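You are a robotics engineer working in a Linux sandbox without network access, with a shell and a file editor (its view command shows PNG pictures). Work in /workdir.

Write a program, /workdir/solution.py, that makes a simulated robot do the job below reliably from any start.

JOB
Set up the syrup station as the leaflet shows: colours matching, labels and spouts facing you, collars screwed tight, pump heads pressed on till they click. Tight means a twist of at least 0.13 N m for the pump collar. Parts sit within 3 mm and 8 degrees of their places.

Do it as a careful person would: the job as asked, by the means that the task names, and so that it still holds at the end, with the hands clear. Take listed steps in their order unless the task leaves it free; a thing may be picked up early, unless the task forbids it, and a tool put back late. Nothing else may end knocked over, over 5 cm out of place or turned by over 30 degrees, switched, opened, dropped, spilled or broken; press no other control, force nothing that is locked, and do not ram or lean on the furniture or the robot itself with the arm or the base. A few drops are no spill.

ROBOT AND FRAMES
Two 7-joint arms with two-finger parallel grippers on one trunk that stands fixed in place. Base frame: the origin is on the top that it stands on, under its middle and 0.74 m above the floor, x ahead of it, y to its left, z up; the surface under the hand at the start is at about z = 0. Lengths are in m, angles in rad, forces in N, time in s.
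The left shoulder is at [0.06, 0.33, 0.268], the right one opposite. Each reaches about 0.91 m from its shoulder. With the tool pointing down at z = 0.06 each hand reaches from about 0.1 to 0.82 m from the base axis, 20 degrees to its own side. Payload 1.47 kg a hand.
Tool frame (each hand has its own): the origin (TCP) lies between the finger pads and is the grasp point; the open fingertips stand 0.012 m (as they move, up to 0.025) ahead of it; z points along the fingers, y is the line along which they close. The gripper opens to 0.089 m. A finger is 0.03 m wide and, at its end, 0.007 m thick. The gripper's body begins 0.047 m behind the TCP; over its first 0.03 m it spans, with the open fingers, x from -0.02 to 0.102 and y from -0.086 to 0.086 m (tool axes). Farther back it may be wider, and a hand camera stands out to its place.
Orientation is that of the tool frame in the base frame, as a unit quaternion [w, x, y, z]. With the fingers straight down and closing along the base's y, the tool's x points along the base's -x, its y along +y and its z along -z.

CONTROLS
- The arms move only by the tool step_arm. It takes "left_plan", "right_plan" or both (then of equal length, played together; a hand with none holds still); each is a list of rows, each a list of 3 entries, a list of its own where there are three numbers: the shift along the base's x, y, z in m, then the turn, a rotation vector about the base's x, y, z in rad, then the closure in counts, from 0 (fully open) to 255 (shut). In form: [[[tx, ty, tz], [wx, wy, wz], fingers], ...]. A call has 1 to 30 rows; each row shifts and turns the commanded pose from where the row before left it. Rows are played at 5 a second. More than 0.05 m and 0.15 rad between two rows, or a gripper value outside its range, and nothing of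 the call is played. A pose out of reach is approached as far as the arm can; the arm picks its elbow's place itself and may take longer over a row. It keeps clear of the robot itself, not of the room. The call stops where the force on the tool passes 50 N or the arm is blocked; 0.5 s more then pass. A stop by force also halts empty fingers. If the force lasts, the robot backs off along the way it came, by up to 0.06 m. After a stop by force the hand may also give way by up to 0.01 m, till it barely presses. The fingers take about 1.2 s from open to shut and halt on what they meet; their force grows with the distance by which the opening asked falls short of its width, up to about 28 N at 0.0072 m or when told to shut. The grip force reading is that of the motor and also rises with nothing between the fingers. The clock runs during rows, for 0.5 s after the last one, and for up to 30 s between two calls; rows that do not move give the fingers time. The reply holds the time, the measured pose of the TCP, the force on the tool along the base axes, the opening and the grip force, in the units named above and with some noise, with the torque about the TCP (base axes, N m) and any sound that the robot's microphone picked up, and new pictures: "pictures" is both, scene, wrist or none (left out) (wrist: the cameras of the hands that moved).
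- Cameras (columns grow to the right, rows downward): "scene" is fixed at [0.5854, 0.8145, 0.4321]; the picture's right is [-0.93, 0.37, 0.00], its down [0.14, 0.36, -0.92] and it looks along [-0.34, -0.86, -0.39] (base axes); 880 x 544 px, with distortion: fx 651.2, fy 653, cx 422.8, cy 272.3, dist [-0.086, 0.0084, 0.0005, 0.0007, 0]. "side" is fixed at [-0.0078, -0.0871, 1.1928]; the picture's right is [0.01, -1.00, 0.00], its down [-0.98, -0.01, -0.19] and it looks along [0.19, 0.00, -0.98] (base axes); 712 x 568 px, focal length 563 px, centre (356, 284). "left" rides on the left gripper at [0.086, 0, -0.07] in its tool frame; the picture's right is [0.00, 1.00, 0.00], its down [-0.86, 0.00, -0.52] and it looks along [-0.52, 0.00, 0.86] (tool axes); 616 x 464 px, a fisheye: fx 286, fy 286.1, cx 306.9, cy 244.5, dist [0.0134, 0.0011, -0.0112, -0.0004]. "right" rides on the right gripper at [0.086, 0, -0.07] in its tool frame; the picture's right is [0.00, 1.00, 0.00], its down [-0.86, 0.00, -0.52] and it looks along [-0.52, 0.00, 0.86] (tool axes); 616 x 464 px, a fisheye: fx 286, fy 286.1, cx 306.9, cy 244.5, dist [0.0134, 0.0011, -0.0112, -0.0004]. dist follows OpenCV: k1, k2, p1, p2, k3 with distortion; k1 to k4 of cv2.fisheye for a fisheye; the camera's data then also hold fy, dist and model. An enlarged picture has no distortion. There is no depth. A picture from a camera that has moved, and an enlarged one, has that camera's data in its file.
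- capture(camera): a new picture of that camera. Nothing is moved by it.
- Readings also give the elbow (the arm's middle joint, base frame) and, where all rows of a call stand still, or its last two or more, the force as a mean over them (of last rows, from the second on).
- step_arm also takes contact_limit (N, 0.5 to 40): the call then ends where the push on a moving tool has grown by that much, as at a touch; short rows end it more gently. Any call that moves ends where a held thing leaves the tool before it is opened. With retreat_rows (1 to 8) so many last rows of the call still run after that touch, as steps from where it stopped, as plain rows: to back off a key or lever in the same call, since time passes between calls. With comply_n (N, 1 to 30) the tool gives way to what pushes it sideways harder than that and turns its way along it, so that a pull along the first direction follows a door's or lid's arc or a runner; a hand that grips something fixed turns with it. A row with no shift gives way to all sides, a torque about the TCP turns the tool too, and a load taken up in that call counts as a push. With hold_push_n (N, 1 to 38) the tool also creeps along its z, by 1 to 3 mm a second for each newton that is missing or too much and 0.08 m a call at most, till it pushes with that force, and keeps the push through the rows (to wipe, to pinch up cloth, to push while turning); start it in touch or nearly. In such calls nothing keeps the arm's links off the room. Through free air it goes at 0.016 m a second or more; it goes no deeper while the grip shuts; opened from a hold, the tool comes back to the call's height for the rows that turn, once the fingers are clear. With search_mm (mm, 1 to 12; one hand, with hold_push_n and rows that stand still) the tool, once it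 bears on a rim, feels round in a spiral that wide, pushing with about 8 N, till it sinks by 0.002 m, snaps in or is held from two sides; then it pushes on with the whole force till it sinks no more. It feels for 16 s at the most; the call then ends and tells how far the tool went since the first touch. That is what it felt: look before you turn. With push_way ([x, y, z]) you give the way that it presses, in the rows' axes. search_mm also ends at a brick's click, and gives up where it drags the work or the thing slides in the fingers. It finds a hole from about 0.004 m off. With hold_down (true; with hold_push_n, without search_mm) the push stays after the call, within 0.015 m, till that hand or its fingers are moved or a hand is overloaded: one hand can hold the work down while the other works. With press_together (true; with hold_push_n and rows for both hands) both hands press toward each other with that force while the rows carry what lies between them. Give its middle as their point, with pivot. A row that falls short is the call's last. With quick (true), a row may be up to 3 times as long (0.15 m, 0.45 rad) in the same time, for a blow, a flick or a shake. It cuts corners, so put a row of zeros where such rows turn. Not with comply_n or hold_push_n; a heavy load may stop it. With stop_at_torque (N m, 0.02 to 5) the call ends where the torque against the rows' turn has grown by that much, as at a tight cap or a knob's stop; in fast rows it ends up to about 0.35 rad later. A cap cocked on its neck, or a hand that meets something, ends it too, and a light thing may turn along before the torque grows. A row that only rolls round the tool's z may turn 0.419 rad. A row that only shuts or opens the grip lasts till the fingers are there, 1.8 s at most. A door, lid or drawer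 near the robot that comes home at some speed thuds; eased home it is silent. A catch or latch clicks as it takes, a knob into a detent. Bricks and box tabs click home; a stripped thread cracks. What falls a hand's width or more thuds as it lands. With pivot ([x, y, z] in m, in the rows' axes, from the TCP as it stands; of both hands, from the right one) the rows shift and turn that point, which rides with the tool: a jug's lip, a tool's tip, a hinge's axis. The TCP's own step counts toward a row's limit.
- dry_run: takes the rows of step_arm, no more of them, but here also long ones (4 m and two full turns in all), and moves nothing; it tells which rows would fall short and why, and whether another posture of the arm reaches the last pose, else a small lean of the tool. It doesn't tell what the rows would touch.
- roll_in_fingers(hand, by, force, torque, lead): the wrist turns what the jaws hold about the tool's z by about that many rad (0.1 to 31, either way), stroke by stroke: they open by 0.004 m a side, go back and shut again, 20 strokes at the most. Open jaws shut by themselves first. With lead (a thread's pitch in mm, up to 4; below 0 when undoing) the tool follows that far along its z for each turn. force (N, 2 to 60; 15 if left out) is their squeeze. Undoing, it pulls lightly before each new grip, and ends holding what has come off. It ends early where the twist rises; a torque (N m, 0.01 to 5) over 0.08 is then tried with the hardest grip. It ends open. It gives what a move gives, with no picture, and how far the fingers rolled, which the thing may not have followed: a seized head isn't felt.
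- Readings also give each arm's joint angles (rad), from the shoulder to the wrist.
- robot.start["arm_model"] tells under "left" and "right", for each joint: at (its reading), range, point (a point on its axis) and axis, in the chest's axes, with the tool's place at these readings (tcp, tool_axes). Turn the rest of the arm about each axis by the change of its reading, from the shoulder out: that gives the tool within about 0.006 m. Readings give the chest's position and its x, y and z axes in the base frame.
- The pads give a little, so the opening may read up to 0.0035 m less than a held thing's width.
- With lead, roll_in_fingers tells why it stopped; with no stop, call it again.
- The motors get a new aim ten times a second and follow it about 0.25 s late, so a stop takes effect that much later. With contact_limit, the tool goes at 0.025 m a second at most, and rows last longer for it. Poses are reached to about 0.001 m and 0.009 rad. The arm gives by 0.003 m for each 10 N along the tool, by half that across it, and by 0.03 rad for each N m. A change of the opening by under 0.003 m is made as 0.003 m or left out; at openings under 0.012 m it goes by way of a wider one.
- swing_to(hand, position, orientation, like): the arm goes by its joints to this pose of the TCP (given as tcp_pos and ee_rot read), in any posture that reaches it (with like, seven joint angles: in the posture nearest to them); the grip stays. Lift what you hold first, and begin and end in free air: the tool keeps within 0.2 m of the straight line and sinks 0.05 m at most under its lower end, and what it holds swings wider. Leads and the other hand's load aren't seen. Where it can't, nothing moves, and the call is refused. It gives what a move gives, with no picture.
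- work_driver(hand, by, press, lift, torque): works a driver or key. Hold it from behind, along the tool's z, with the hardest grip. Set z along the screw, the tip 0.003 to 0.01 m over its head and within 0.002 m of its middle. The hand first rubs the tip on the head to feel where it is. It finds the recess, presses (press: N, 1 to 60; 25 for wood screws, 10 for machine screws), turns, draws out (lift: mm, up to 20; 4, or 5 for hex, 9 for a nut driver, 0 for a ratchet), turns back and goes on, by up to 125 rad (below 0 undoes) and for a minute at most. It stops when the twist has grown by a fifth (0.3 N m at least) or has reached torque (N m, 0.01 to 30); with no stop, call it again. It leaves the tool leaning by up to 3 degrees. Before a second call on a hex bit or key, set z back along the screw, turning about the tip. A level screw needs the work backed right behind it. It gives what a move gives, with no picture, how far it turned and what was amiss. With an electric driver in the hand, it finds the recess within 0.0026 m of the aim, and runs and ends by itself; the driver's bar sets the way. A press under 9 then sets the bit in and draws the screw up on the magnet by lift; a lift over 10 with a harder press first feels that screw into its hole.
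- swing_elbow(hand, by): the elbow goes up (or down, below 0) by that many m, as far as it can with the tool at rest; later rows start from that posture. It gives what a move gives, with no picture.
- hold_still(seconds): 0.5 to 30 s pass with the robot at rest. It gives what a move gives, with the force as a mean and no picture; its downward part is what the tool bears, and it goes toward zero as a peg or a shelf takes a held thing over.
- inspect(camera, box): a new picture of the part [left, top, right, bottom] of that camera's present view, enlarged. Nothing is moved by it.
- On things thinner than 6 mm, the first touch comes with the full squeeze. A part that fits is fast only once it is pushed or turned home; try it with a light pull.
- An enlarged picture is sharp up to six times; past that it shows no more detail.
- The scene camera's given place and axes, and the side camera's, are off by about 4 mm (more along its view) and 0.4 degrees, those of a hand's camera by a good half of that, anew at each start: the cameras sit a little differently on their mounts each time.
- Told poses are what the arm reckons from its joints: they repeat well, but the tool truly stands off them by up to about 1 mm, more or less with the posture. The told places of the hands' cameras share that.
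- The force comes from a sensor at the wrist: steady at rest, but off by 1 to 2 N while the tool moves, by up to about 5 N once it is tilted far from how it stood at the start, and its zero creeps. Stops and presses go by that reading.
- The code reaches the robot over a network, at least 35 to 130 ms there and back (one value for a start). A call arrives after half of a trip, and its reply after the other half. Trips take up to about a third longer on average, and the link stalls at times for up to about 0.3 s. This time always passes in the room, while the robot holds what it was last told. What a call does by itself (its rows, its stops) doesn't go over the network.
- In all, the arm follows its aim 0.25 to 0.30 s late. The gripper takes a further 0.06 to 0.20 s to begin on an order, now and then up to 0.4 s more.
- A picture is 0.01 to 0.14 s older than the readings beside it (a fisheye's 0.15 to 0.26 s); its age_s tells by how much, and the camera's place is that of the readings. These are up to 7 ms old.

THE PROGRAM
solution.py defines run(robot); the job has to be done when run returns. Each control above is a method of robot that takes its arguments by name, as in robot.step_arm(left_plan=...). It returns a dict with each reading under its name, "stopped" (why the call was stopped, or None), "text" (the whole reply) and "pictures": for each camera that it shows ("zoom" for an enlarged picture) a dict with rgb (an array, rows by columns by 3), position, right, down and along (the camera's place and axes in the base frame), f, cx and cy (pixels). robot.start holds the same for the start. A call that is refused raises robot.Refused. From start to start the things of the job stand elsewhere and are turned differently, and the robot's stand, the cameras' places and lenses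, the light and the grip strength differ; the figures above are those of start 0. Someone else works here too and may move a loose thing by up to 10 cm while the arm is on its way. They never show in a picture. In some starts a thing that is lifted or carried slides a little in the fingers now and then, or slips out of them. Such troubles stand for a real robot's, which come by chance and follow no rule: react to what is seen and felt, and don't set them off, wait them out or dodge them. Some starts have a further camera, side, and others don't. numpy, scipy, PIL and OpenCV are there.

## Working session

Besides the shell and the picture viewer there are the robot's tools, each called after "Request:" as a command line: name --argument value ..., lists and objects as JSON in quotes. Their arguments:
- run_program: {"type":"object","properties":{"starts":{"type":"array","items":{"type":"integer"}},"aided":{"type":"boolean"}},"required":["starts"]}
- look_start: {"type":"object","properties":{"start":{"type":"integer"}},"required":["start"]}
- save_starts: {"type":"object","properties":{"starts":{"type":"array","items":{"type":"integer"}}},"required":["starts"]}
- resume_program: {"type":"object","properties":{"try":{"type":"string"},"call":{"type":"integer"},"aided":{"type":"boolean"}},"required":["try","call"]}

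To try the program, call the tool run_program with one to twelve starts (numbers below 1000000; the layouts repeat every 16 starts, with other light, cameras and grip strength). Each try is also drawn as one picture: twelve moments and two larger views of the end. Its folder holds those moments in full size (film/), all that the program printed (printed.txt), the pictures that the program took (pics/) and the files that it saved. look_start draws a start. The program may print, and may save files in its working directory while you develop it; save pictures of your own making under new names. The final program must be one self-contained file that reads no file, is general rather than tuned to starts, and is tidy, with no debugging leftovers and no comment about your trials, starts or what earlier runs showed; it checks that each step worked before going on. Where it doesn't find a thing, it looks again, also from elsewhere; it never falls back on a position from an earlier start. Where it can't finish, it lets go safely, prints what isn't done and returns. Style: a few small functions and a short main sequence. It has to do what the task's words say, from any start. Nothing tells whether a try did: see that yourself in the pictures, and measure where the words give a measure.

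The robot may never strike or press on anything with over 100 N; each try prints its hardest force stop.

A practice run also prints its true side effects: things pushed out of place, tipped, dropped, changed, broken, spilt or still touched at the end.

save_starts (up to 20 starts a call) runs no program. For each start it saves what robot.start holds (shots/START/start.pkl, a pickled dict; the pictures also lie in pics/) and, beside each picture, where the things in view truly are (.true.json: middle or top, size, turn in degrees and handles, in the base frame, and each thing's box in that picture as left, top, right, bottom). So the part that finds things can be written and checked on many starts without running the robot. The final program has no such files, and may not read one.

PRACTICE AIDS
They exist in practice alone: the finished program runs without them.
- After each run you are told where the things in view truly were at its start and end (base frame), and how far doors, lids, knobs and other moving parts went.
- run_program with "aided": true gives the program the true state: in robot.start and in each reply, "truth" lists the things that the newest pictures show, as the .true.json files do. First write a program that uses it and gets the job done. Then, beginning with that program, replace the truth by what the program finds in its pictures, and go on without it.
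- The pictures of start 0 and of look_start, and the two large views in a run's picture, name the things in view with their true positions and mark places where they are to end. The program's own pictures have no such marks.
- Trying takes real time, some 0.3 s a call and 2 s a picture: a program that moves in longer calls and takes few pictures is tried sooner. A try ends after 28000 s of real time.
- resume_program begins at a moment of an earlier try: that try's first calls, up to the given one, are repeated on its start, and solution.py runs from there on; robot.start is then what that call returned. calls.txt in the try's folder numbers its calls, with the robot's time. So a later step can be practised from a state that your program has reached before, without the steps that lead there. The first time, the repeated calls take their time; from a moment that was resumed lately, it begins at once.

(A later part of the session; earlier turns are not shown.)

```bash
cd /workdir && cat src/1_*.py src/2_*.py src/3_*.py
```

```text
"""Sets up the syrup station: pan, grate, bottles, pumps, collars and heads, in the leaflet's order.

Poses are 4 x 4 matrices in the base frame. A part's own frame has its origin under its middle and,
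once it is in its place, the rack's axes: x to the back, y to the left, z up.
"""
from collections import namedtuple
from contextlib import suppress
from functools import cache, cached_property
from itertools import islice, pairwise, product

import cv2
import numpy as np
from scipy.ndimage import gaussian_filter, maximum_filter
from scipy.spatial import ConvexHull
from scipy.spatial.transform import Rotation


class Failed(Exception):
    """A step did not work."""


# ---------------------------------------------------------------- geometry

def pose(x=0.0, y=0.0, z=0.0, yaw=0.0, pitch=0.0, roll=0.0):
    T = np.eye(4)
    if yaw or pitch or roll:
        T[:3, :3] = Rotation.from_euler("ZYX", [yaw, pitch, roll]).as_matrix()
    T[:3, 3] = x, y, z
    return T


def nudge(step):
    """The pose that shifts by step[:3] and turns by the rotation vector step[3:]."""
    T = np.eye(4)
    T[:3, :3] = Rotation.from_rotvec(step[3:]).as_matrix()
    T[:3, 3] = step[:3]
    return T


def downward(x, y, z, yaw, pitch=0.0):
    """A tool pose with the fingers down and the camera looking along yaw; pitch tips the fingers that way."""
    return pose(x, y, z, yaw, np.pi - pitch)


def raised(T, height):
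    return pose(z=height) @ T


def heading(T):
    return np.arctan2(T[1, 0], T[0, 0])


def apply(T, points):
    return points @ np.swapaxes(T[..., :3, :3], -1, -2) + T[..., None, :3, 3]


inverse = np.linalg.inv
norm = np.linalg.norm


def misfit(A, B, distance, angle):
    """Whether two poses lie further apart than this."""
    return norm(A[:3, 3] - B[:3, 3]) > distance or Rotation.from_matrix(A[:3, :3].T @ B[:3, :3]).magnitude() > angle


class Solid:
    """A box between two corners (mm) with its upright edges rounded off. Its profile gives heights and insets there."""

    def __init__(self, low, high, radius=0, at=np.eye(4), profile=None):
        self.low, self.high, self.radius, self.at = np.array(low, float), np.array(high, float), radius, at
        self.profile = profile or [(low[2], 0), (high[2], 0)]
        self.half = (self.high - self.low) / 2000
        self.frame = at @ pose(*(self.low + self.high) / 2000)

    def moved(self, T):
        return Solid(self.low, self.high, self.radius, T @ self.at, self.profile)

    def grown(self, margin):
        return Solid(self.low - margin, self.high + margin, self.radius, self.at)

    def local(self, points):
        return (points - self.frame[:3, 3]) @ self.frame[:3, :3]

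    def distance(self, points):
        radius = self.radius / 1000
        x, y, z = np.moveaxis(np.abs(self.local(points)) - self.half + [radius, radius, 0], -1, 0)
        side = np.hypot(np.maximum(x, 0), np.maximum(y, 0)) + np.minimum(np.maximum(x, y), 0) - radius
        return np.hypot(np.maximum(side, 0), np.maximum(z, 0)) + np.minimum(np.maximum(side, z), 0)

    def hides(self, points, eye):
        """Which of the points lie in or behind it, seen from the eye."""
        start = self.local(eye)
        ray = self.local(points) - start + 1e-12
        a, b = (-self.half - start) / ray, (self.half - start) / ray
        enter, leave = np.minimum(a, b).max(-1), np.maximum(a, b).min(-1)
        return (enter < leave) & (enter < 1) & (leave > 0)

    def ring(self, height, inset=0):
        """Points round it at this height (mm), anticlockwise and this far in from its sides."""
        radius = max(self.radius - inset, 0.01) / 1000
        angles = np.pi / 2 * (np.arange(4)[:, None] + np.linspace(0.02, 0.98, 12 if self.radius else 1)).ravel()
        ways = np.c_[np.cos(angles), np.sin(angles)]
        flat = np.sign(ways) * (self.half[:2] - inset / 1000 - radius) + radius * ways
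        return apply(self.frame, np.c_[flat, np.full(len(flat), (height - self.low[2]) / 1000 - self.half[2])])

    def corners(self):
        return np.vstack([self.ring(*level) for level in self.profile])

    def skin(self, spacing=0.012):
        """Points spread over its surface."""
        axes = [np.linspace(-h, h, int(np.ceil(2 * h / spacing)) + 1) for h in self.half]
        grid = np.array(list(product(*axes)))
        grid = grid[np.isclose(np.abs(grid), self.half).any(1)]
        core = np.clip(grid[:, :2], self.radius / 1000 - self.half[:2], self.half[:2] - self.radius / 1000)
        bulge = grid[:, :2] - core
        grid[:, :2] = core + bulge * np.minimum(1, self.radius / 1000 / (norm(bulge, axis=1, keepdims=True) + 1e-12))
        return apply(self.frame, grid)


def block(x, y, bottom, top, radius=0, at=np.eye(4), profile=None):
    return Solid((-x, -y, bottom), (x, y, top), radius, at, profile)


def cylinder(radius, bottom, top, at=np.eye(4), bevel=0):
    return block(radius, radius, bottom, top, radius, at, [(bottom, 0), (top - bevel, 0), (top, bevel)])


def gaps(clouds, solids, radii=0.0):
    """How far each cloud of points (or balls) keeps from each solid: a row for each cloud, 0.05 m at most."""
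    low, high = clouds.min(1) - np.max(radii), clouds.max(1) + np.max(radii)
    table = np.full((len(clouds), len(solids)), 0.05)
    for column, solid in zip(table.T, solids):
        near = solid.distance((low + high) / 2) < norm(high - low, axis=1) / 2 + 0.05
        if near.any():
            column[near] = (solid.distance(clouds[near]) - radii).min(1)
    return np.minimum(table, 0.05)


def gap(points, solids):
    """The distance from each point to the nearest solid."""
    return np.min([solid.distance(points) for solid in solids], 0)




# ---------------------------------------------------------------- arms

OPEN = 0.0888
SHOULDERS = {"left": np.array([0.06, 0.33]), "right": np.array([0.06, -0.33])}
MAST = [cylinder(48, 0, 90), Solid((-90, -28, 88), (78, 28, 115)), cylinder(20, 0, 900, pose(z=0.1, pitch=-0.25))]
COLUMNS = [cylinder(*size, pose(*at)) for at in SHOULDERS.values() for size in ((64, 0, 9), (50, 0, 170), (62, 170, 330))]
PLUGS = [Solid((-95, -30, 0), (-40, 30, 60), 10, pose(*at)) for at in SHOULDERS.values()]
TRUNK = MAST + COLUMNS + PLUGS
BARRED = [cylinder(*size, pose(*at)) for at in SHOULDERS.values() for size in ((71, 0, 170), (77, 170, 330))]  # to the hands
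# Balls that cover an arm: the joint that each lies by, two joint axes, how far it lies along these, and its radius (mm).
BALLS = np.array([(1, 1, 2, *ball) for ball in ((65, 0, 60), (70, 60, 55), (55, 120, 55), (0, 160, 60), (0, 230, 55))]
                 + [(3, 3, 4, *ball) for ball in ((0, 0, 62), (-65, 0, 55))]
                 + [(5, 3, 4, *ball) for ball in ((-65, -290, 55), (-45, -240, 55), (0, -230, 55), (0, -175, 50))]
                 + [(5, 5, 4, *ball) for ball in ((-35, -125, 45), (-75, -70, 40), (-70, 0, 48), (0, 0, 52))]
                 + [(6, 5, 6, *ball) for ball in ((0, -115, 52), (0, -60, 48), (0, -10, 44))])


def fingertip(width):
    """How far the fingertips stand ahead of the TCP at this opening."""
    return np.interp(width, [0, 0.028, 0.052, 0.07, OPEN], [0.025, 0.0245, 0.022, 0.018, 0.012])


def hand_solids(width):
    """The gripper in the tool frame: four finger pieces, then linkage, body and camera."""
    w, tip = width * 500, fingertip(width) * 1000
    fingers = [Solid((-15, min(s * w, s * (w + thick)), tip - back), (15, max(s * w, s * (w + thick)), tip - front))
               for s in (-1, 1) for thick, back, front in ((7, 12.5, 0), (12.5, 52, 12.5))]
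    links = [Solid((-12, min(s * w, s * (w + 28)), tip - 68), (12, max(s * w, s * (w + 28)), tip - 52)) for s in (-1, 1)]
    return fingers + links + [Solid((-8, -55 - 0.7 * w, tip - 100), (8, 55 + 0.7 * w, tip - 68)),
                              Solid((-29, -52, -150), (29, 52, -47), 15), Solid((-60, -20, -135), (-29, 20, -88)),
                              Solid((29, -6, -140), (72, 6, -100)), Solid((72, -17, -107), (110, 17, -58))]


@cache
def hand_skin(width):
    return np.vstack([solid.skin(0.006 if index < 4 else 0.015) for index, solid in enumerate(hand_solids(width))])


class Arm:
    """One arm: its kinematics and its moves."""

    def __init__(self, robot, side):
        self.robot, self.side = robot, side
        model = {key: np.array(value) for key, value in robot.start["arm_model"][side].items()}
        self.zero, self.limits, self.axes = model["at"], model["range"], model["axis"]
        self.points = model["point"] + robot.start["chest position"]
        self.home = np.eye(4)
        self.home[:3] = np.c_[model["tool_axes"].T, model["tcp"] + robot.start["chest position"]]
        self.twists = np.zeros((7, 4, 4))
        self.twists[:, :3, :3] = np.cross(np.eye(3), self.axes[:, None])
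        self.twists[:, :3, 3] = np.cross(self.points, self.axes)
        self.closure, self.load, self.grasp, self.way_out = 0, None, None, None
        self.read(robot.start)
        self.aim = self.tool
        self.lens = robot.start["pictures"][side]
        self.mount = inverse(self.tool) @ camera_pose(self.lens)
        self.mount_error = np.eye(4)

    def forward(self, joints):
        """Tool poses, joint places and joint axes for rows of joint angles."""
        T, places, axes = np.tile(np.eye(4), (len(joints), 1, 1)), [], []
        for twist, point, axis, angle in zip(self.twists, self.points, self.axes, (joints - self.zero).T):
            places.append(T[:, :3, :3] @ point + T[:, :3, 3])
            axes.append(T[:, :3, :3] @ axis)
            angle = angle[:, None, None]
            T = T @ (np.eye(4) + np.sin(angle) * twist + (1 - np.cos(angle)) * (twist @ twist))
        return T @ self.home, np.stack(places, 1), np.stack(axes, 1)

    def posture(self, tools, swivel):
        """Rough joint angles for these tool poses, with the elbow up and swung aside by the swivel."""
        joints = np.tile([0, 0, swivel, 1.9, 0, 1.2, 0], (len(tools), 1))
        x, y = (tools[:, :2, 3] - SHOULDERS[self.side]).T
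        joints[:, 0] = np.arctan2(y, x) * np.sign(self.axes[0, 2]) - swivel
        turn = inverse(self.forward(joints)[0]) @ tools
        roll = np.arctan2(turn[:, 1, 0] - turn[:, 0, 1], turn[:, 0, 0] + turn[:, 1, 1])
        joints[:, 6] = roll * np.sign(self.axes[6] @ self.home[:3, 2])
        return joints

    def solve(self, tools, joints):
        """Joint angles for tool poses, near the given ones, and how far they keep from their ends (-1: out of reach)."""
        joints = joints.copy()
        for _ in range(20):
            T, places, axes = self.forward(joints)
            error = np.c_[tools[:, :3, 3] - T[:, :3, 3], 0.15 * np.cross(T[:, :3, :3], tools[:, :3, :3], axis=1).sum(2)]
            J = np.concatenate([np.cross(axes, T[:, None, :3, 3] - places), 0.3 * axes], 2)
            J[:, 2] = 0
            step = (J @ np.linalg.solve(J.swapaxes(1, 2) @ J + 1e-4 * np.eye(6), error[..., None]))[..., 0]
            joints += step / np.maximum(1, np.abs(step).max(1, keepdims=True) / 0.4)
        joints[:, 6] = (joints[:, 6] + np.pi) % (2 * np.pi) - np.pi
        slack = np.minimum(joints - self.limits[:, 0], self.limits[:, 1] - joints)
        slack[:, 3] = np.minimum(slack[:, 3], joints[:, 3] - 0.55)  # the elbow is straight a little below this
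        return joints, np.where(norm(error, axis=1) < 3e-4, slack.min(1), -1)

    def balls(self, joints):
        """The centres of the balls that cover the links, for rows of joint angles."""
        _, places, axes = self.forward(joints)
        joint, across, along = BALLS[:, :3].T
        shifts = BALLS[:, 3:4] * axes[:, across] + BALLS[:, 4:5] * axes[:, along]
        return places[:, joint] + np.sign(self.axes[0, 2]) * shifts / 1000

    def hand(self):
        return [solid.moved(self.tool) for solid in hand_solids(self.width)]

    def links(self, joints):
        return [block(radius, radius, -radius, radius, radius, pose(*point))
                for point, radius in zip(self.balls(joints[None])[0], BALLS[:, 5])]

    def body(self, joints):
        tool = self.forward(joints[None])[0][0]
        return [solid.moved(tool) for solid in hand_solids(self.width)] + self.links(joints)

    def link_gaps(self, joints, obstacles):
        """How far the links keep from each obstacle, for rows of joint angles."""
        return gaps(self.balls(joints)[:, 4:], obstacles, BALLS[4:, 5] / 1000)

    def gaps(self, joints, skin, obstacles):
        """How far the links and these points on the tool keep from each obstacle, for rows of joint angles."""
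        return np.minimum(gaps(apply(self.forward(joints)[0], skin), obstacles), self.link_gaps(joints, obstacles))

    def read(self, reply):
        self.tool = np.eye(4)
        self.tool[:3, :3] = Rotation.from_quat(np.roll(reply[f"{self.side}_ee_rot"], -1)).as_matrix()
        self.tool[:3, 3] = reply[f"{self.side}_tcp_pos"]
        self.joints = np.array(reply[f"{self.side}_joint angles"])
        self.width = reply[f"{self.side}_gripper_width"]
        self.force = np.array(reply[f"{self.side}_contact_force"])
        if self.load:
            self.load.pose = self.tool @ self.grasp
        return reply

    def rows_between(self, start, target, step):
        shift = target[:3, 3] - start[:3, 3]
        spin = Rotation.from_matrix(target[:3, :3] @ start[:3, :3].T).as_rotvec()
        count = max(1, int(np.ceil(max(norm(shift), norm(spin) / 4) / step)))
        return [[(shift / count).tolist(), (spin / count).tolist(), self.closure]] * count

    def play(self, rows, **options):
        return self.read(self.robot.step_arm(**{f"{self.side}_plan": rows}, **options))

    def move(self, target, step=0.03, **options):
        """Goes straight to the pose, step metres a row. Tells whether it got there."""
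        rows = self.rows_between(self.aim, target, step)
        for first in range(0, len(rows), 30):
            reply = self.play(rows[first:first + 30], **options)
            if reply["stopped"] or "out of reach" in reply["text"]:
                self.aim = self.tool
                return False
        self.aim = target
        return True

    def swing(self, joints):
        target = self.forward(joints[None])[0][0]
        reply = self.read(self.robot.swing_to(
            hand=self.side, position=target[:3, 3].tolist(), like=joints.tolist(),
            orientation=np.roll(Rotation.from_matrix(target[:3, :3]).as_quat(), 1).tolist()))
        self.aim = self.tool if reply["stopped"] else target
        if reply["stopped"]:
            raise Failed(f"the {self.side} arm was stopped on its way: {reply['stopped']}")

    def jaws(self, width):
        self.closure = int(np.clip(round(255 * (1 - width / OPEN)), 0, 255))
        self.play([[[0, 0, 0], [0, 0, 0], self.closure]])

    def settle(self):
        self.read(self.robot.hold_still(seconds=0.5))


# ---------------------------------------------------------------- the things of the job

COLOURS = ("red", "green", "yellow")
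POCKETS = [pose(0.0353, y, 0.010) for y in (0.088, 0, -0.088)]
RECESS = pose(-0.044, 0, 0.010)
HOLDERS = [pose(0.0655, y, 0.100) for y in (0.075, 0, -0.075)]
SHAPES = {
    "rack": [block(78, 140, 0, 16), Solid((-8, -140, 0), (78, 140, 42))],
    "stand": [block(87.5, 110, 0, 10), Solid((47, -110, 10), (84, 110, 100))]
    + [cylinder(3, 10, 19, pose(-0.031, y)) for y in (-0.075, 0, 0.075)],
    "leaflet": [block(1, 210, 8, 306, at=pose(-0.101, pitch=0.524)),
                Solid((-50, -210, 0), (97, 210, 85)), Solid((2, -210, 0), (70, 210, 175))],
    "pan": [block(26, 120, 0, 2)] + [block(1.4, 120, 0, 15.7, at=pose(x)) for x in (-0.0245, 0.0245)]
    + [block(26, 1.4, 0, 15.7, at=pose(y=y)) for y in (-0.1185, 0.1185)],
    "grate": [block(22, 116, 15, 20)] + [block(2, 116, 0, 20, at=pose(x)) for x in (-0.02, 0.02)],
    "bottle": [block(28, 28, 0, 103.5, 8, profile=[(0, 2), (2.5, 0), (86, 0), (92, 2), (103.5, 14.5)]), cylinder(13.3, 103.5, 122)],
    "pump": [cylinder(13.5, 0, 4), cylinder(9, 4, 18), cylinder(6.2, 18, 29), cylinder(4.5, 29, 39, bevel=0.6),
             cylinder(7.5, -40, 0), cylinder(3, -88, -40)],
    "collar": [cylinder(17.75, 0, 17, bevel=2.2)],
    "head": [cylinder(14, 14, 27, bevel=2), cylinder(7.5, 0, 14), cylinder(3.5, 12, 48, pose(z=0.0198, pitch=-np.pi / 2)),
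             cylinder(3.5, 0, 12.5, pose(-0.048, 0, 0.0198, pitch=-2.39))],
}
OUTLINED = {"rack": 2, "stand": 2, "leaflet": 1, "pan": 0, "grate": 0, "bottle": 1, "pump": 4, "collar": 1, "head": 4}
HOLE = np.diag([1.0, -1, 1, 1])  # turns a rim inside out
RIMS = {
    "rack": [block(29.1, 29.1, 0, 32, at=pocket) for pocket in POCKETS] + [block(27, 121.6, 0, 6, at=RECESS), SHAPES["rack"][1]],
    "pan": [block(25.8, 119.8, 0, 15.7, 3)],
    "grate": [block(22, 116, 0, 20)] + [block(18, 4, 0, 20, at=pose(y=y) @ HOLE) for y in (-0.106, -0.092, 0.092, 0.106)],
    "bottle": [cylinder(13.3, 0, 122), cylinder(9, 0, 122), block(13.3, 13.3, 0, 103.5, 3)],
    "pump": SHAPES["pump"][:4],
    "collar": [cylinder(9.7, 0, 17)],
    "head": [cylinder(12, 0, 27), cylinder(7.5, -1, 0, pose(roll=np.pi)), cylinder(4.5, -1, 0, pose(roll=np.pi))],
}
SYMMETRY = {"pan": 2, "grate": 2, "bottle": 4, "pump": 12, "collar": 12}
TONES = {"rack": "wood", "stand": "wood", "leaflet": "white", "pan": "cool", "grate": "cool", "pump": "white", "collar": "dark"}


class Thing:
    """A thing of the job. A part belongs at the pose seat in the frame of its base."""

    def __init__(self, kind, base=None, seat=None, colour=None):
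        self.kind, self.base, self.seat, self.colour = kind, base, seat, colour
        self.tone = colour or TONES[kind]
        self.pose, self.found, self.placed, self.done, self.setbacks = None, False, False, False, 0
        self.faces = []  # while a bottle's label is not known: the turns of the faces that may bear it

    def __str__(self):
        return f"{self.colour} {self.kind}" if self.colour else self.kind

    def solids(self):
        return [] if self.pose is None else [solid.moved(self.pose) for solid in SHAPES[self.kind]]

    def skin(self):
        return apply(self.pose, skin_of(self.kind))

    def goal(self):
        return self.base.pose @ self.seat

    def bases(self):
        return [self.base, *self.base.bases()] if self.base else []

    def upright(self):
        return self.pose[2, 2] > 0.7


@cache
def skin_of(kind):
    return np.vstack([solid.skin() for solid in SHAPES[kind]])


def turns(kind):
    """The turns about its upright axis that leave a part the same."""
    count = 1 if kind == "bottle" else SYMMETRY.get(kind, 1)
    return [pose(yaw=yaw) for yaw in np.arange(count) * 2 * np.pi / count]
```

```bash
cd /workdir && cat src/4_*.py src/5_*.py
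```

```text
# ---------------------------------------------------------------- pictures

def camera_pose(picture):
    T = np.eye(4)
    T[:3] = np.array([picture[key] for key in ("right", "down", "along", "position")]).T
    return T


class View:
    """A picture of a hand's camera, the camera's pose, and the solids that block its sight."""

    def __init__(self, picture, camera, blinds, mount=None):
        self.picture, self.camera, self.blinds = picture, camera, blinds
        self.mount = camera if mount is None else mount
        self.eye = camera[:3, 3]
        self.size = np.array(picture["rgb"].shape[1::-1])

    def project(self, points):
        lens, local = self.picture, (points - self.eye) @ self.camera[:3, :3]
        if lens.get("model") == "fisheye":
            reach = np.hypot(local[..., :1], local[..., 1:2]) + 1e-9
            angle = np.arctan2(reach, local[..., 2:])
            flat = local[..., :2] / reach * angle * np.polyval([*lens["dist"][::-1], 1], np.minimum(angle, 1.2) ** 2)
        else:
            flat = local[..., :2] / np.maximum(local[..., 2:], 1e-3)
        return flat * [lens["f"], lens.get("fy", lens["f"])] + [lens["cx"], lens["cy"]]

    def shows(self, points, others=()):
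        """Which points lie inside the picture with nothing known in front of them."""
        pixels, rays = self.project(points), (points - self.eye) / norm(points - self.eye, axis=-1, keepdims=True)
        seen = ((pixels > 3) & (pixels < self.size - 3)).all(-1) & (rays @ self.mount[:3, 2] > 0.52)
        for solid in [*self.blinds, *others]:
            centre = solid.frame[:3, 3] - self.eye
            near = seen & ((rays @ centre) ** 2 > centre @ centre - solid.half @ solid.half)
            if near.any():
                seen[near] = ~solid.hides(points[near], self.eye)
        return seen

    @cached_property
    def rgb(self):
        return cv2.GaussianBlur(self.picture["rgb"].astype(np.float32), (0, 0), 0.8)

    @cache
    def tone(self, name):
        """How much each pixel looks like this tone; 0.3 and more above the surroundings is a clear likeness."""
        red, green, blue = np.moveaxis(np.log(self.rgb + 8), 2, 0)
        warm, sallow = red - green - 0.18, green - blue - 0.19
        if name == "cool":
            return 2 * np.clip(blue - red, -0.6, 0)
        tones = {"red": warm - sallow, "green": np.minimum(-warm, sallow - warm), "yellow": sallow - 2 * np.abs(warm)}
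        coloured = np.clip(np.max(list(tones.values()), 0) - 0.15, 0, 0.3)
        if name == "wood":
            return np.clip(2.5 * (warm + sallow), 0, 0.7) * (1 - coloured / 0.3)
        if name == "dark":
            return -np.maximum(red, green) - 2 * coloured
        return 1.5 * blue - 0.5 * red if name == "white" else np.clip(tones[name] - 0.1, 0, 0.6)


def sample(image, pixels):
    return cv2.remap(image, (pixels - 0.5).astype(np.float32), None, cv2.INTER_LINEAR, borderMode=cv2.BORDER_REPLICATE)


def spots(view, thing, others):
    """Poses on the table at which the picture has this thing's tone and shape, with their contrast, the best first."""
    solids = SHAPES[thing.kind]
    size, height = norm(skin_of(thing.kind)[:, :2], axis=1).max(), skin_of(thing.kind)[:, 2].max()
    cell = np.clip(size / 20, 0.003, 0.01)
    square = lambda half: np.stack(np.meshgrid(*[cell * np.arange(-int(half / cell), int(half / cell) + 1)] * 2, 0), -1)[:, :, 0]
    table, patch = square(0.5) + view.eye * [1, 1, 0], square(size + 5 * cell)
    layers = {}
    for level in (0.1 * height, 0.8 * height):
        points = table + [0, 0, level]
        seen = view.shows(points, others) & (norm(table - view.eye, axis=2) < 0.66 + size)
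        layers[level] = np.float32(np.dstack([seen * sample(view.tone(thing.tone), view.project(points)), seen]))
    yaws, contrasts = np.arange(0, 2 * np.pi / SYMMETRY.get(thing.kind, 1) - 0.1, 0.2), []
    for yaw in yaws:
        gaps = {level: gap(apply(pose(z=level, yaw=-yaw), patch), solids) / cell for level in layers}
        means = []
        for low, high in ((-np.inf, 0.3), (1, 4)):
            kernels = {level: np.float32((low < gaps[level]) & (gaps[level] < high)) for level in layers}
            sums = sum(cv2.filter2D(layers[level], -1, kernels[level], borderType=cv2.BORDER_CONSTANT) for level in layers)
            shown = sums[..., 1] / sum(kernel.sum() for kernel in kernels.values())
            means.append((sums[..., 0] / (sums[..., 1] + 1e-3), shown))
        (inside, shown), (around, shown_around) = means
        contrasts.append((inside - around) * (shown > 0.6) * (shown_around > 0.35) * np.sqrt(np.abs(shown)))
    best, turn = np.max(contrasts, 0), np.argmax(contrasts, 0)
    peaks = np.argwhere((best == maximum_filter(best, int(size / cell) + 5)) & (best > 0.05))
    return sorted(((best[i, j], pose(*table[i, j], yaws[turn[i, j]])) for i, j in peaks), key=lambda spot: -spot[0])


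def trace(polygon, eye, spacing):
    """Points round a closed polygon, evenly spaced as seen from the eye, and its direction at each."""
    sides, rays = np.roll(polygon, -1, 0) - polygon, polygon - eye
    lengths = norm(np.cross(sides, rays), axis=1) / norm(rays, axis=1) + 1e-12
    stops = np.arange(spacing / 2, lengths.sum(), spacing)
    side = np.searchsorted(np.cumsum(lengths), stops)
    ways = sides[side] / lengths[side, None]
    return polygon[side] + ways * (stops - np.cumsum(lengths)[side] + lengths[side])[:, None], ways


def outline(view, kind, T, others):
    """Points on the lines that a thing at pose T shows, their pixels and normals, and how much each counts without the tone."""
    solids = [solid.moved(T) for solid in SHAPES[kind]]
    spacing = max(norm(solids[0].half) / 30, 0.001)
    flatten = lambda points: (local := (points - view.eye) @ view.camera[:3, :3])[:, :2] / np.maximum(local[:, 2:], 0.01)
    clouds = [solid.corners() for solid in solids[:OUTLINED[kind]]]
    hulls = [ConvexHull(flatten(cloud), qhull_options="QJ") for cloud in clouds]
    lines = []
    for cloud, hull in zip(clouds, hulls):
        points, ways = trace(cloud[hull.vertices], view.eye, spacing)
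        free = view.shows(points, solids[OUTLINED[kind]:] if kind == "bottle" else ())
        for other in hulls:
            free &= other is hull or (np.c_[flatten(points), free] @ other.equations.T).max(1) > -1e-4
        lines.append((points[free], ways[free], np.zeros(free.sum())))
    for rim in RIMS.get(kind, ()):
        points, ways = trace(rim.moved(T).ring(*rim.profile[-1])[::-1], view.eye, spacing)
        free = view.shows(points + 0.001 * (T @ rim.at)[:3, 2], solids)
        lines.append((points[free], ways[free], np.full(free.sum(), np.inf if hulls else 0.4)))
    points, ways, credit = (np.concatenate(column) for column in zip(*lines))
    seen = view.shows(points, others)
    pixels = view.project(points[seen])
    normals = (view.project((points + 1e-4 * ways)[seen]) - pixels)[:, ::-1] * [1, -1]
    return apply(inverse(T), points[seen]), pixels, normals / (norm(normals, axis=1, keepdims=True) + 1e-12), credit[seen]


def edge_strength(view, tone, pixels, normals, credit, span):
    """How clear an edge, with the tone on its inner side, lies at each half pixel across the outline."""
    probes = pixels[:, None] + np.arange(-span - 3, span + 3.1, 0.5)[:, None] * normals[:, None]
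    rgb, tone = sample(view.rgb, probes), sample(view.tone(tone), probes)
    change = norm(rgb[:, 8:-4] - rgb[:, 4:-8], axis=2) / (norm(rgb[:, 8:-4] + rgb[:, 4:-8], axis=2) / 2 + 20)
    return np.sqrt(change) * np.clip(credit[:, None] + (tone[:, :-12] - tone[:, 12:]) / 0.25, 0, 1)


def search(strength, slopes, scale):
    """The step that brings the most points onto edges, by rounds of ever closer random guesses."""
    random, middle = np.random.default_rng(0), strength.shape[1] // 2
    steps = np.zeros((1, len(slopes)))
    for size in np.geomspace(1, 0.04, 6):
        steps = random.choice(steps, 1500) + scale * size * random.normal(size=(1500, len(slopes)))
        blurred = gaussian_filter(np.clip(strength - 0.15, 0, 0.25), (0, 1 + size * middle / 12))
        score = blurred[np.arange(len(blurred)), np.clip(middle + 2 * steps @ slopes, 0, 2 * middle).round().astype(int)].mean(1)
        steps = steps[np.argsort(0.004 * (steps ** 2).sum(1) - score / (score.max() + 1e-9))[:30]]
    return steps[0]


def nearest_edges(strength):
    """The offset (pixels) of the edge that each point most likely belongs to, and how clear that edge is."""
    offsets, rows = (np.arange(strength.shape[1]) - strength.shape[1] // 2) / 2, np.arange(len(strength))
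    peaks = (strength >= maximum_filter(strength, (1, 5))) * strength
    best = (peaks * np.exp(-(offsets / offsets[-1]) ** 2))[:, 1:-1].argmax(1) + 1
    before, at, after = (strength[rows, best + k] for k in (-1, 0, 1))
    shift = np.clip((after - before) / (2 * at - before - after + 1e-6), -1, 1) / 4
    return offsets[best] + shift, np.clip((peaks[rows, best] - 0.15) / 0.15, 0, 1)


def fit(views, thing, start, freedom, others=(), pivot=None, slop=np.zeros(6)):
    """Moves a thing from its start pose till its outline lies on the pictures' edges.

    freedom is the scatter of its pose along and about the pivot's axes, slop that of the camera on its mount.
    Gives the pose, the share of its outline in view that was found, and the correction of the mount.
    """
    pivot = pose(*start[:3, 3]) if pivot is None else pivot
    scatter, state = np.r_[freedom, slop], np.zeros(12)
    near = max(1.0, 0.0007 * views[0].picture["f"] / norm(start[:3, 3] - views[0].eye))

    def posed(state, view):
        shift = view.mount @ inverse(nudge((state * scatter)[6:])) @ inverse(view.mount)
        return shift @ pivot @ nudge((state * scatter)[:6]) @ inverse(pivot) @ start

    def across(view):
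        points, pixels, normals, credit = outline(view, thing.kind, posed(state, view), others)
        moved = np.array([view.project(apply(posed(state + 1e-3 * unit, view), points)) for unit in np.eye(12)])
        return pixels, normals, credit, ((moved - pixels) * normals).sum(2) / 1e-3

    for scale, tolerance in ((1, 0), (0.25, 0), (0, 1.5 * near), (0, near), (0, 0.7 * near)):
        lines = [across(view) for view in views]
        slopes = np.hstack([line[3] for line in lines])
        if slopes.shape[1] < 12:
            return start, 0.0, np.eye(4)
        span = np.ceil(3 * scale * norm(slopes, axis=0).max() + 2 * tolerance + 1)
        strength = np.vstack([edge_strength(view, thing.tone, *line[:3], span) for view, line in zip(views, lines) if len(line[0])])
        if scale:
            state += search(strength, slopes, scale)
            continue
        (offsets, clear), step = nearest_edges(strength), np.zeros(12)
        for _ in range(4):
            weights = clear / (1 + ((offsets - step @ slopes) / tolerance) ** 2) ** 2 / tolerance ** 2 / 4
            step = np.linalg.solve(slopes * weights @ slopes.T + np.eye(12), slopes * weights @ offsets - state)
        state += step
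    share = np.mean(clear * (np.abs(offsets - step @ slopes) < near))
    return pivot @ nudge((state * scatter)[:6]) @ inverse(pivot) @ start, share, nudge((state * scatter)[6:])


# ---------------------------------------------------------------- the room and the ways through it

TABLE = block(2000, 2000, -200, 0)
WALLS = [Solid((430, -2000, 0), (900, 2000, 2000)), Solid((-1400, -2000, 0), (-900, 2000, 2000)),
         Solid((-2000, 870, 0), (900, 1400, 2000)), Solid((-2000, -1400, 0), (900, -870, 2000))]
WORK_AREA = Solid((-370, -600, -1000), (330, 600, 1000))
VIEW_HEIGHT = 0.36


class Scene:
    """What is known of the room: the two arms and the things of the job."""

    def __init__(self, robot):
        self.robot = robot
        self.arms = [Arm(robot, side) for side in SHOULDERS]
        self.rack, self.stand, self.leaflet = Thing("rack"), Thing("stand"), Thing("leaflet")
        pan = Thing("pan", self.rack, RECESS)
        grate = Thing("grate", pan, pose(z=0.004))
        bottles = [Thing("bottle", self.rack, pocket, colour) for pocket, colour in zip(POCKETS, COLOURS)]
        self.pumps = [Thing("pump", bottle, pose(z=0.122)) for bottle in bottles]
        collars = [Thing("collar", pump, pose(z=-0.005)) for pump in self.pumps]
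        heads = [Thing("head", pump, pose(z=0.037), colour) for pump, colour in zip(self.pumps, COLOURS)]
        self.steps = [[pan], [grate], bottles, self.pumps, collars, heads]
        self.things = [self.rack, self.stand, self.leaflet, *bottles, grate, pan, *self.pumps, *heads, *collars]
        self.active = min(self.arms, key=lambda arm: abs(arm.tool[1, 3]))
        self.tried, self.parked = [], {}

    def other(self, arm):
        return self.arms[arm is self.arms[0]]

    def holder(self, thing):
        return next((arm for arm in self.arms if arm.load is thing), None)

    def update(self, thing, T):
        """Notes where a thing is. What stands in it goes along."""
        shift = None if thing.pose is None else T @ inverse(thing.pose)
        thing.pose, thing.found = T, True
        for rider in self.things:
            if rider.base is thing and rider.placed:
                self.update(rider, shift @ rider.pose)
        if thing is self.rack and shift is None:
            self.parked = {self.other(arm): arm.body(berths(self, arm)[0]) for arm in self.arms}
        if thing is self.stand:
            for pump, holder in zip(self.pumps, HOLDERS):
                if shift is None or pump.found and not pump.placed and not self.holder(pump):
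                    self.update(pump, T @ holder if shift is None else shift @ pump.pose)

    def solids(self, but=()):
        return [solid for thing in self.things if thing.found and thing not in but for solid in thing.solids()]

    def cover(self, thing=None):
        """The solids that may hide a thing."""
        return [solid for solid in self.solids([thing]) if solid.frame[2, 3] > 0.006]

    def fixtures(self):
        """The table, the robot's trunk, and the bounds that the arms keep within: narrow ones till the rack is found."""
        frames = [pose(0.2, y) for y in (-0.25, 0.25)] if self.rack.pose is None else [self.rack.pose]
        return [TABLE, *BARRED, *MAST, *PLUGS, *(wall.moved(frame) for frame in frames for wall in WALLS)]

    def partner(self, arm):
        """The solids of the other arm as it stands."""
        return self.other(arm).body(self.other(arm).joints)

    def free_height(self):
        """The height above which nothing on the table is in the way, apart from the leaflet."""
        tops = [thing.skin()[:, 2].max() for thing in self.things if thing.placed]
        return max([0.14, *tops]) + 0.025


def outer_skin(arm):
    """Points on the hand and on what it holds, in the tool frame."""
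    held = [apply(arm.grasp, skin_of(arm.load.kind))] if arm.load else []
    return np.vstack([hand_skin(round(arm.width, 3))] + held)


def routes(arm, goal):
    """Lists of joint angles that lead to the goal, the shortest first: straight, or rising and folding in to turn."""
    ends = np.array([arm.joints, goal])
    yield ends
    ways = []
    for radius, height, roll in product((1.0, 0.35, 0.21), (0.0, 0.36, 0.5), (None, *ends[:, 6], -2.2, 2.2)):
        seeds = ends.copy()
        seeds[:, 6] = ends[:, 6] if roll is None else roll
        tools = arm.forward(seeds)[0]
        reach = tools[:, :2, 3] - SHOULDERS[arm.side]
        tools[:, :2, 3] -= reach * np.maximum(0, 1 - radius / norm(reach, axis=1, keepdims=True))
        tools[:, 2, 3] = np.maximum(tools[:, 2, 3] + 0.06, height)
        stops, slack = arm.solve(tools, seeds)
        ways += [[ends[0], *stops[used], goal] for used in ([0], [1], [0, 1]) if slack[used].min() > 0.02]
    yield from sorted(ways, key=lambda way: norm(np.diff(way, axis=0) * [3, 3, 1, 3, 1, 1, 1], axis=1).sum())


def subdivide(way, step):
    return np.vstack([np.linspace(a, b, int(np.abs((b - a) * [1, 1, 1, 1, 1, 1, 0.4]).max() / step) + 2)[1:]
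                      for a, b in pairwise(way)])


def levelled(arm, way):
    """The way in short stretches, bent so that the held thing stays upright."""
    stops = subdivide(way, 0.4)
    tools = arm.forward(stops)[0]
    leans = np.cross((tools @ arm.grasp)[:, :3, 2], [0, 0, 1])
    tools[:-1, :3, :3] = Rotation.from_rotvec(leans[:-1]).as_matrix() @ tools[:-1, :3, :3]
    bent, slack = arm.solve(tools, stops)
    return [way[0], *np.where(slack[:, None] > 0.02, bent, stops)]


def travel(scene, arm, goal):
    """Takes the arm through free air to these joint angles, an open bottle upright. Tells whether it found a way."""
    floor = block(2000, 2000, 0, 1000 * scene.free_height() - 25 if scene.leaflet.found else 270)
    obstacles = [floor, *scene.fixtures(), *scene.solids([arm.load]), *scene.partner(arm)]
    skin, refusals = outer_skin(arm)[::3], 0
    here, there = arm.gaps(np.array([arm.joints, goal]), skin, obstacles)
    margins = np.minimum(np.minimum(here, there), 0.025) - 0.005
    spills = lambda way: arm.load and arm.load.kind == "bottle" and (
        arm.forward(subdivide(way, 0.1))[0] @ arm.grasp)[:, 2, 2].min() < 0.96
    for way in routes(arm, goal) if there[1:].min() > 0 else ():
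        if spills(way) and spills(way := levelled(arm, way)):
            continue
        samples = subdivide(way, 0.04)
        stretches = np.array_split(samples, len(samples) // 8 + 1)
        if all((arm.gaps(stretch, skin, obstacles) > margins).all() for stretch in stretches):
            try:
                for joints in subdivide(way, 1.3):
                    arm.swing(joints)
                return True
            except scene.robot.Refused:
                refusals += 1
                if refusals == 3:
                    break
    return False


def berths(scene, arm):
    """Joint angles that hold the hand high and out of the way, the furthest turned aside first."""
    postures = np.array([[-angle, 0.2, 0, 0.75, 0, 2.2, roll] for angle in np.radians([165, 130, 90, 60, 30, 0, -30])
                         for roll in sorted((1.9, -1.9), key=lambda roll: abs(roll - arm.joints[6]))])
    return postures[arm.gaps(postures, hand_skin(OPEN)[::5], scene.fixtures()).min(1) > 0.025]


def park(scene, arm):
    if not any(norm(joints - arm.joints) < 0.3 or travel(scene, arm, joints) for joints in berths(scene, arm)):
        raise Failed(f"the {arm.side} arm can't make room")


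def take_turn(scene, arm, joints):
    """Parks the other arm and takes this one to these joint angles. Tells whether it found a way."""
    park(scene, scene.other(arm))
    scene.active = arm
    return travel(scene, arm, joints)
```

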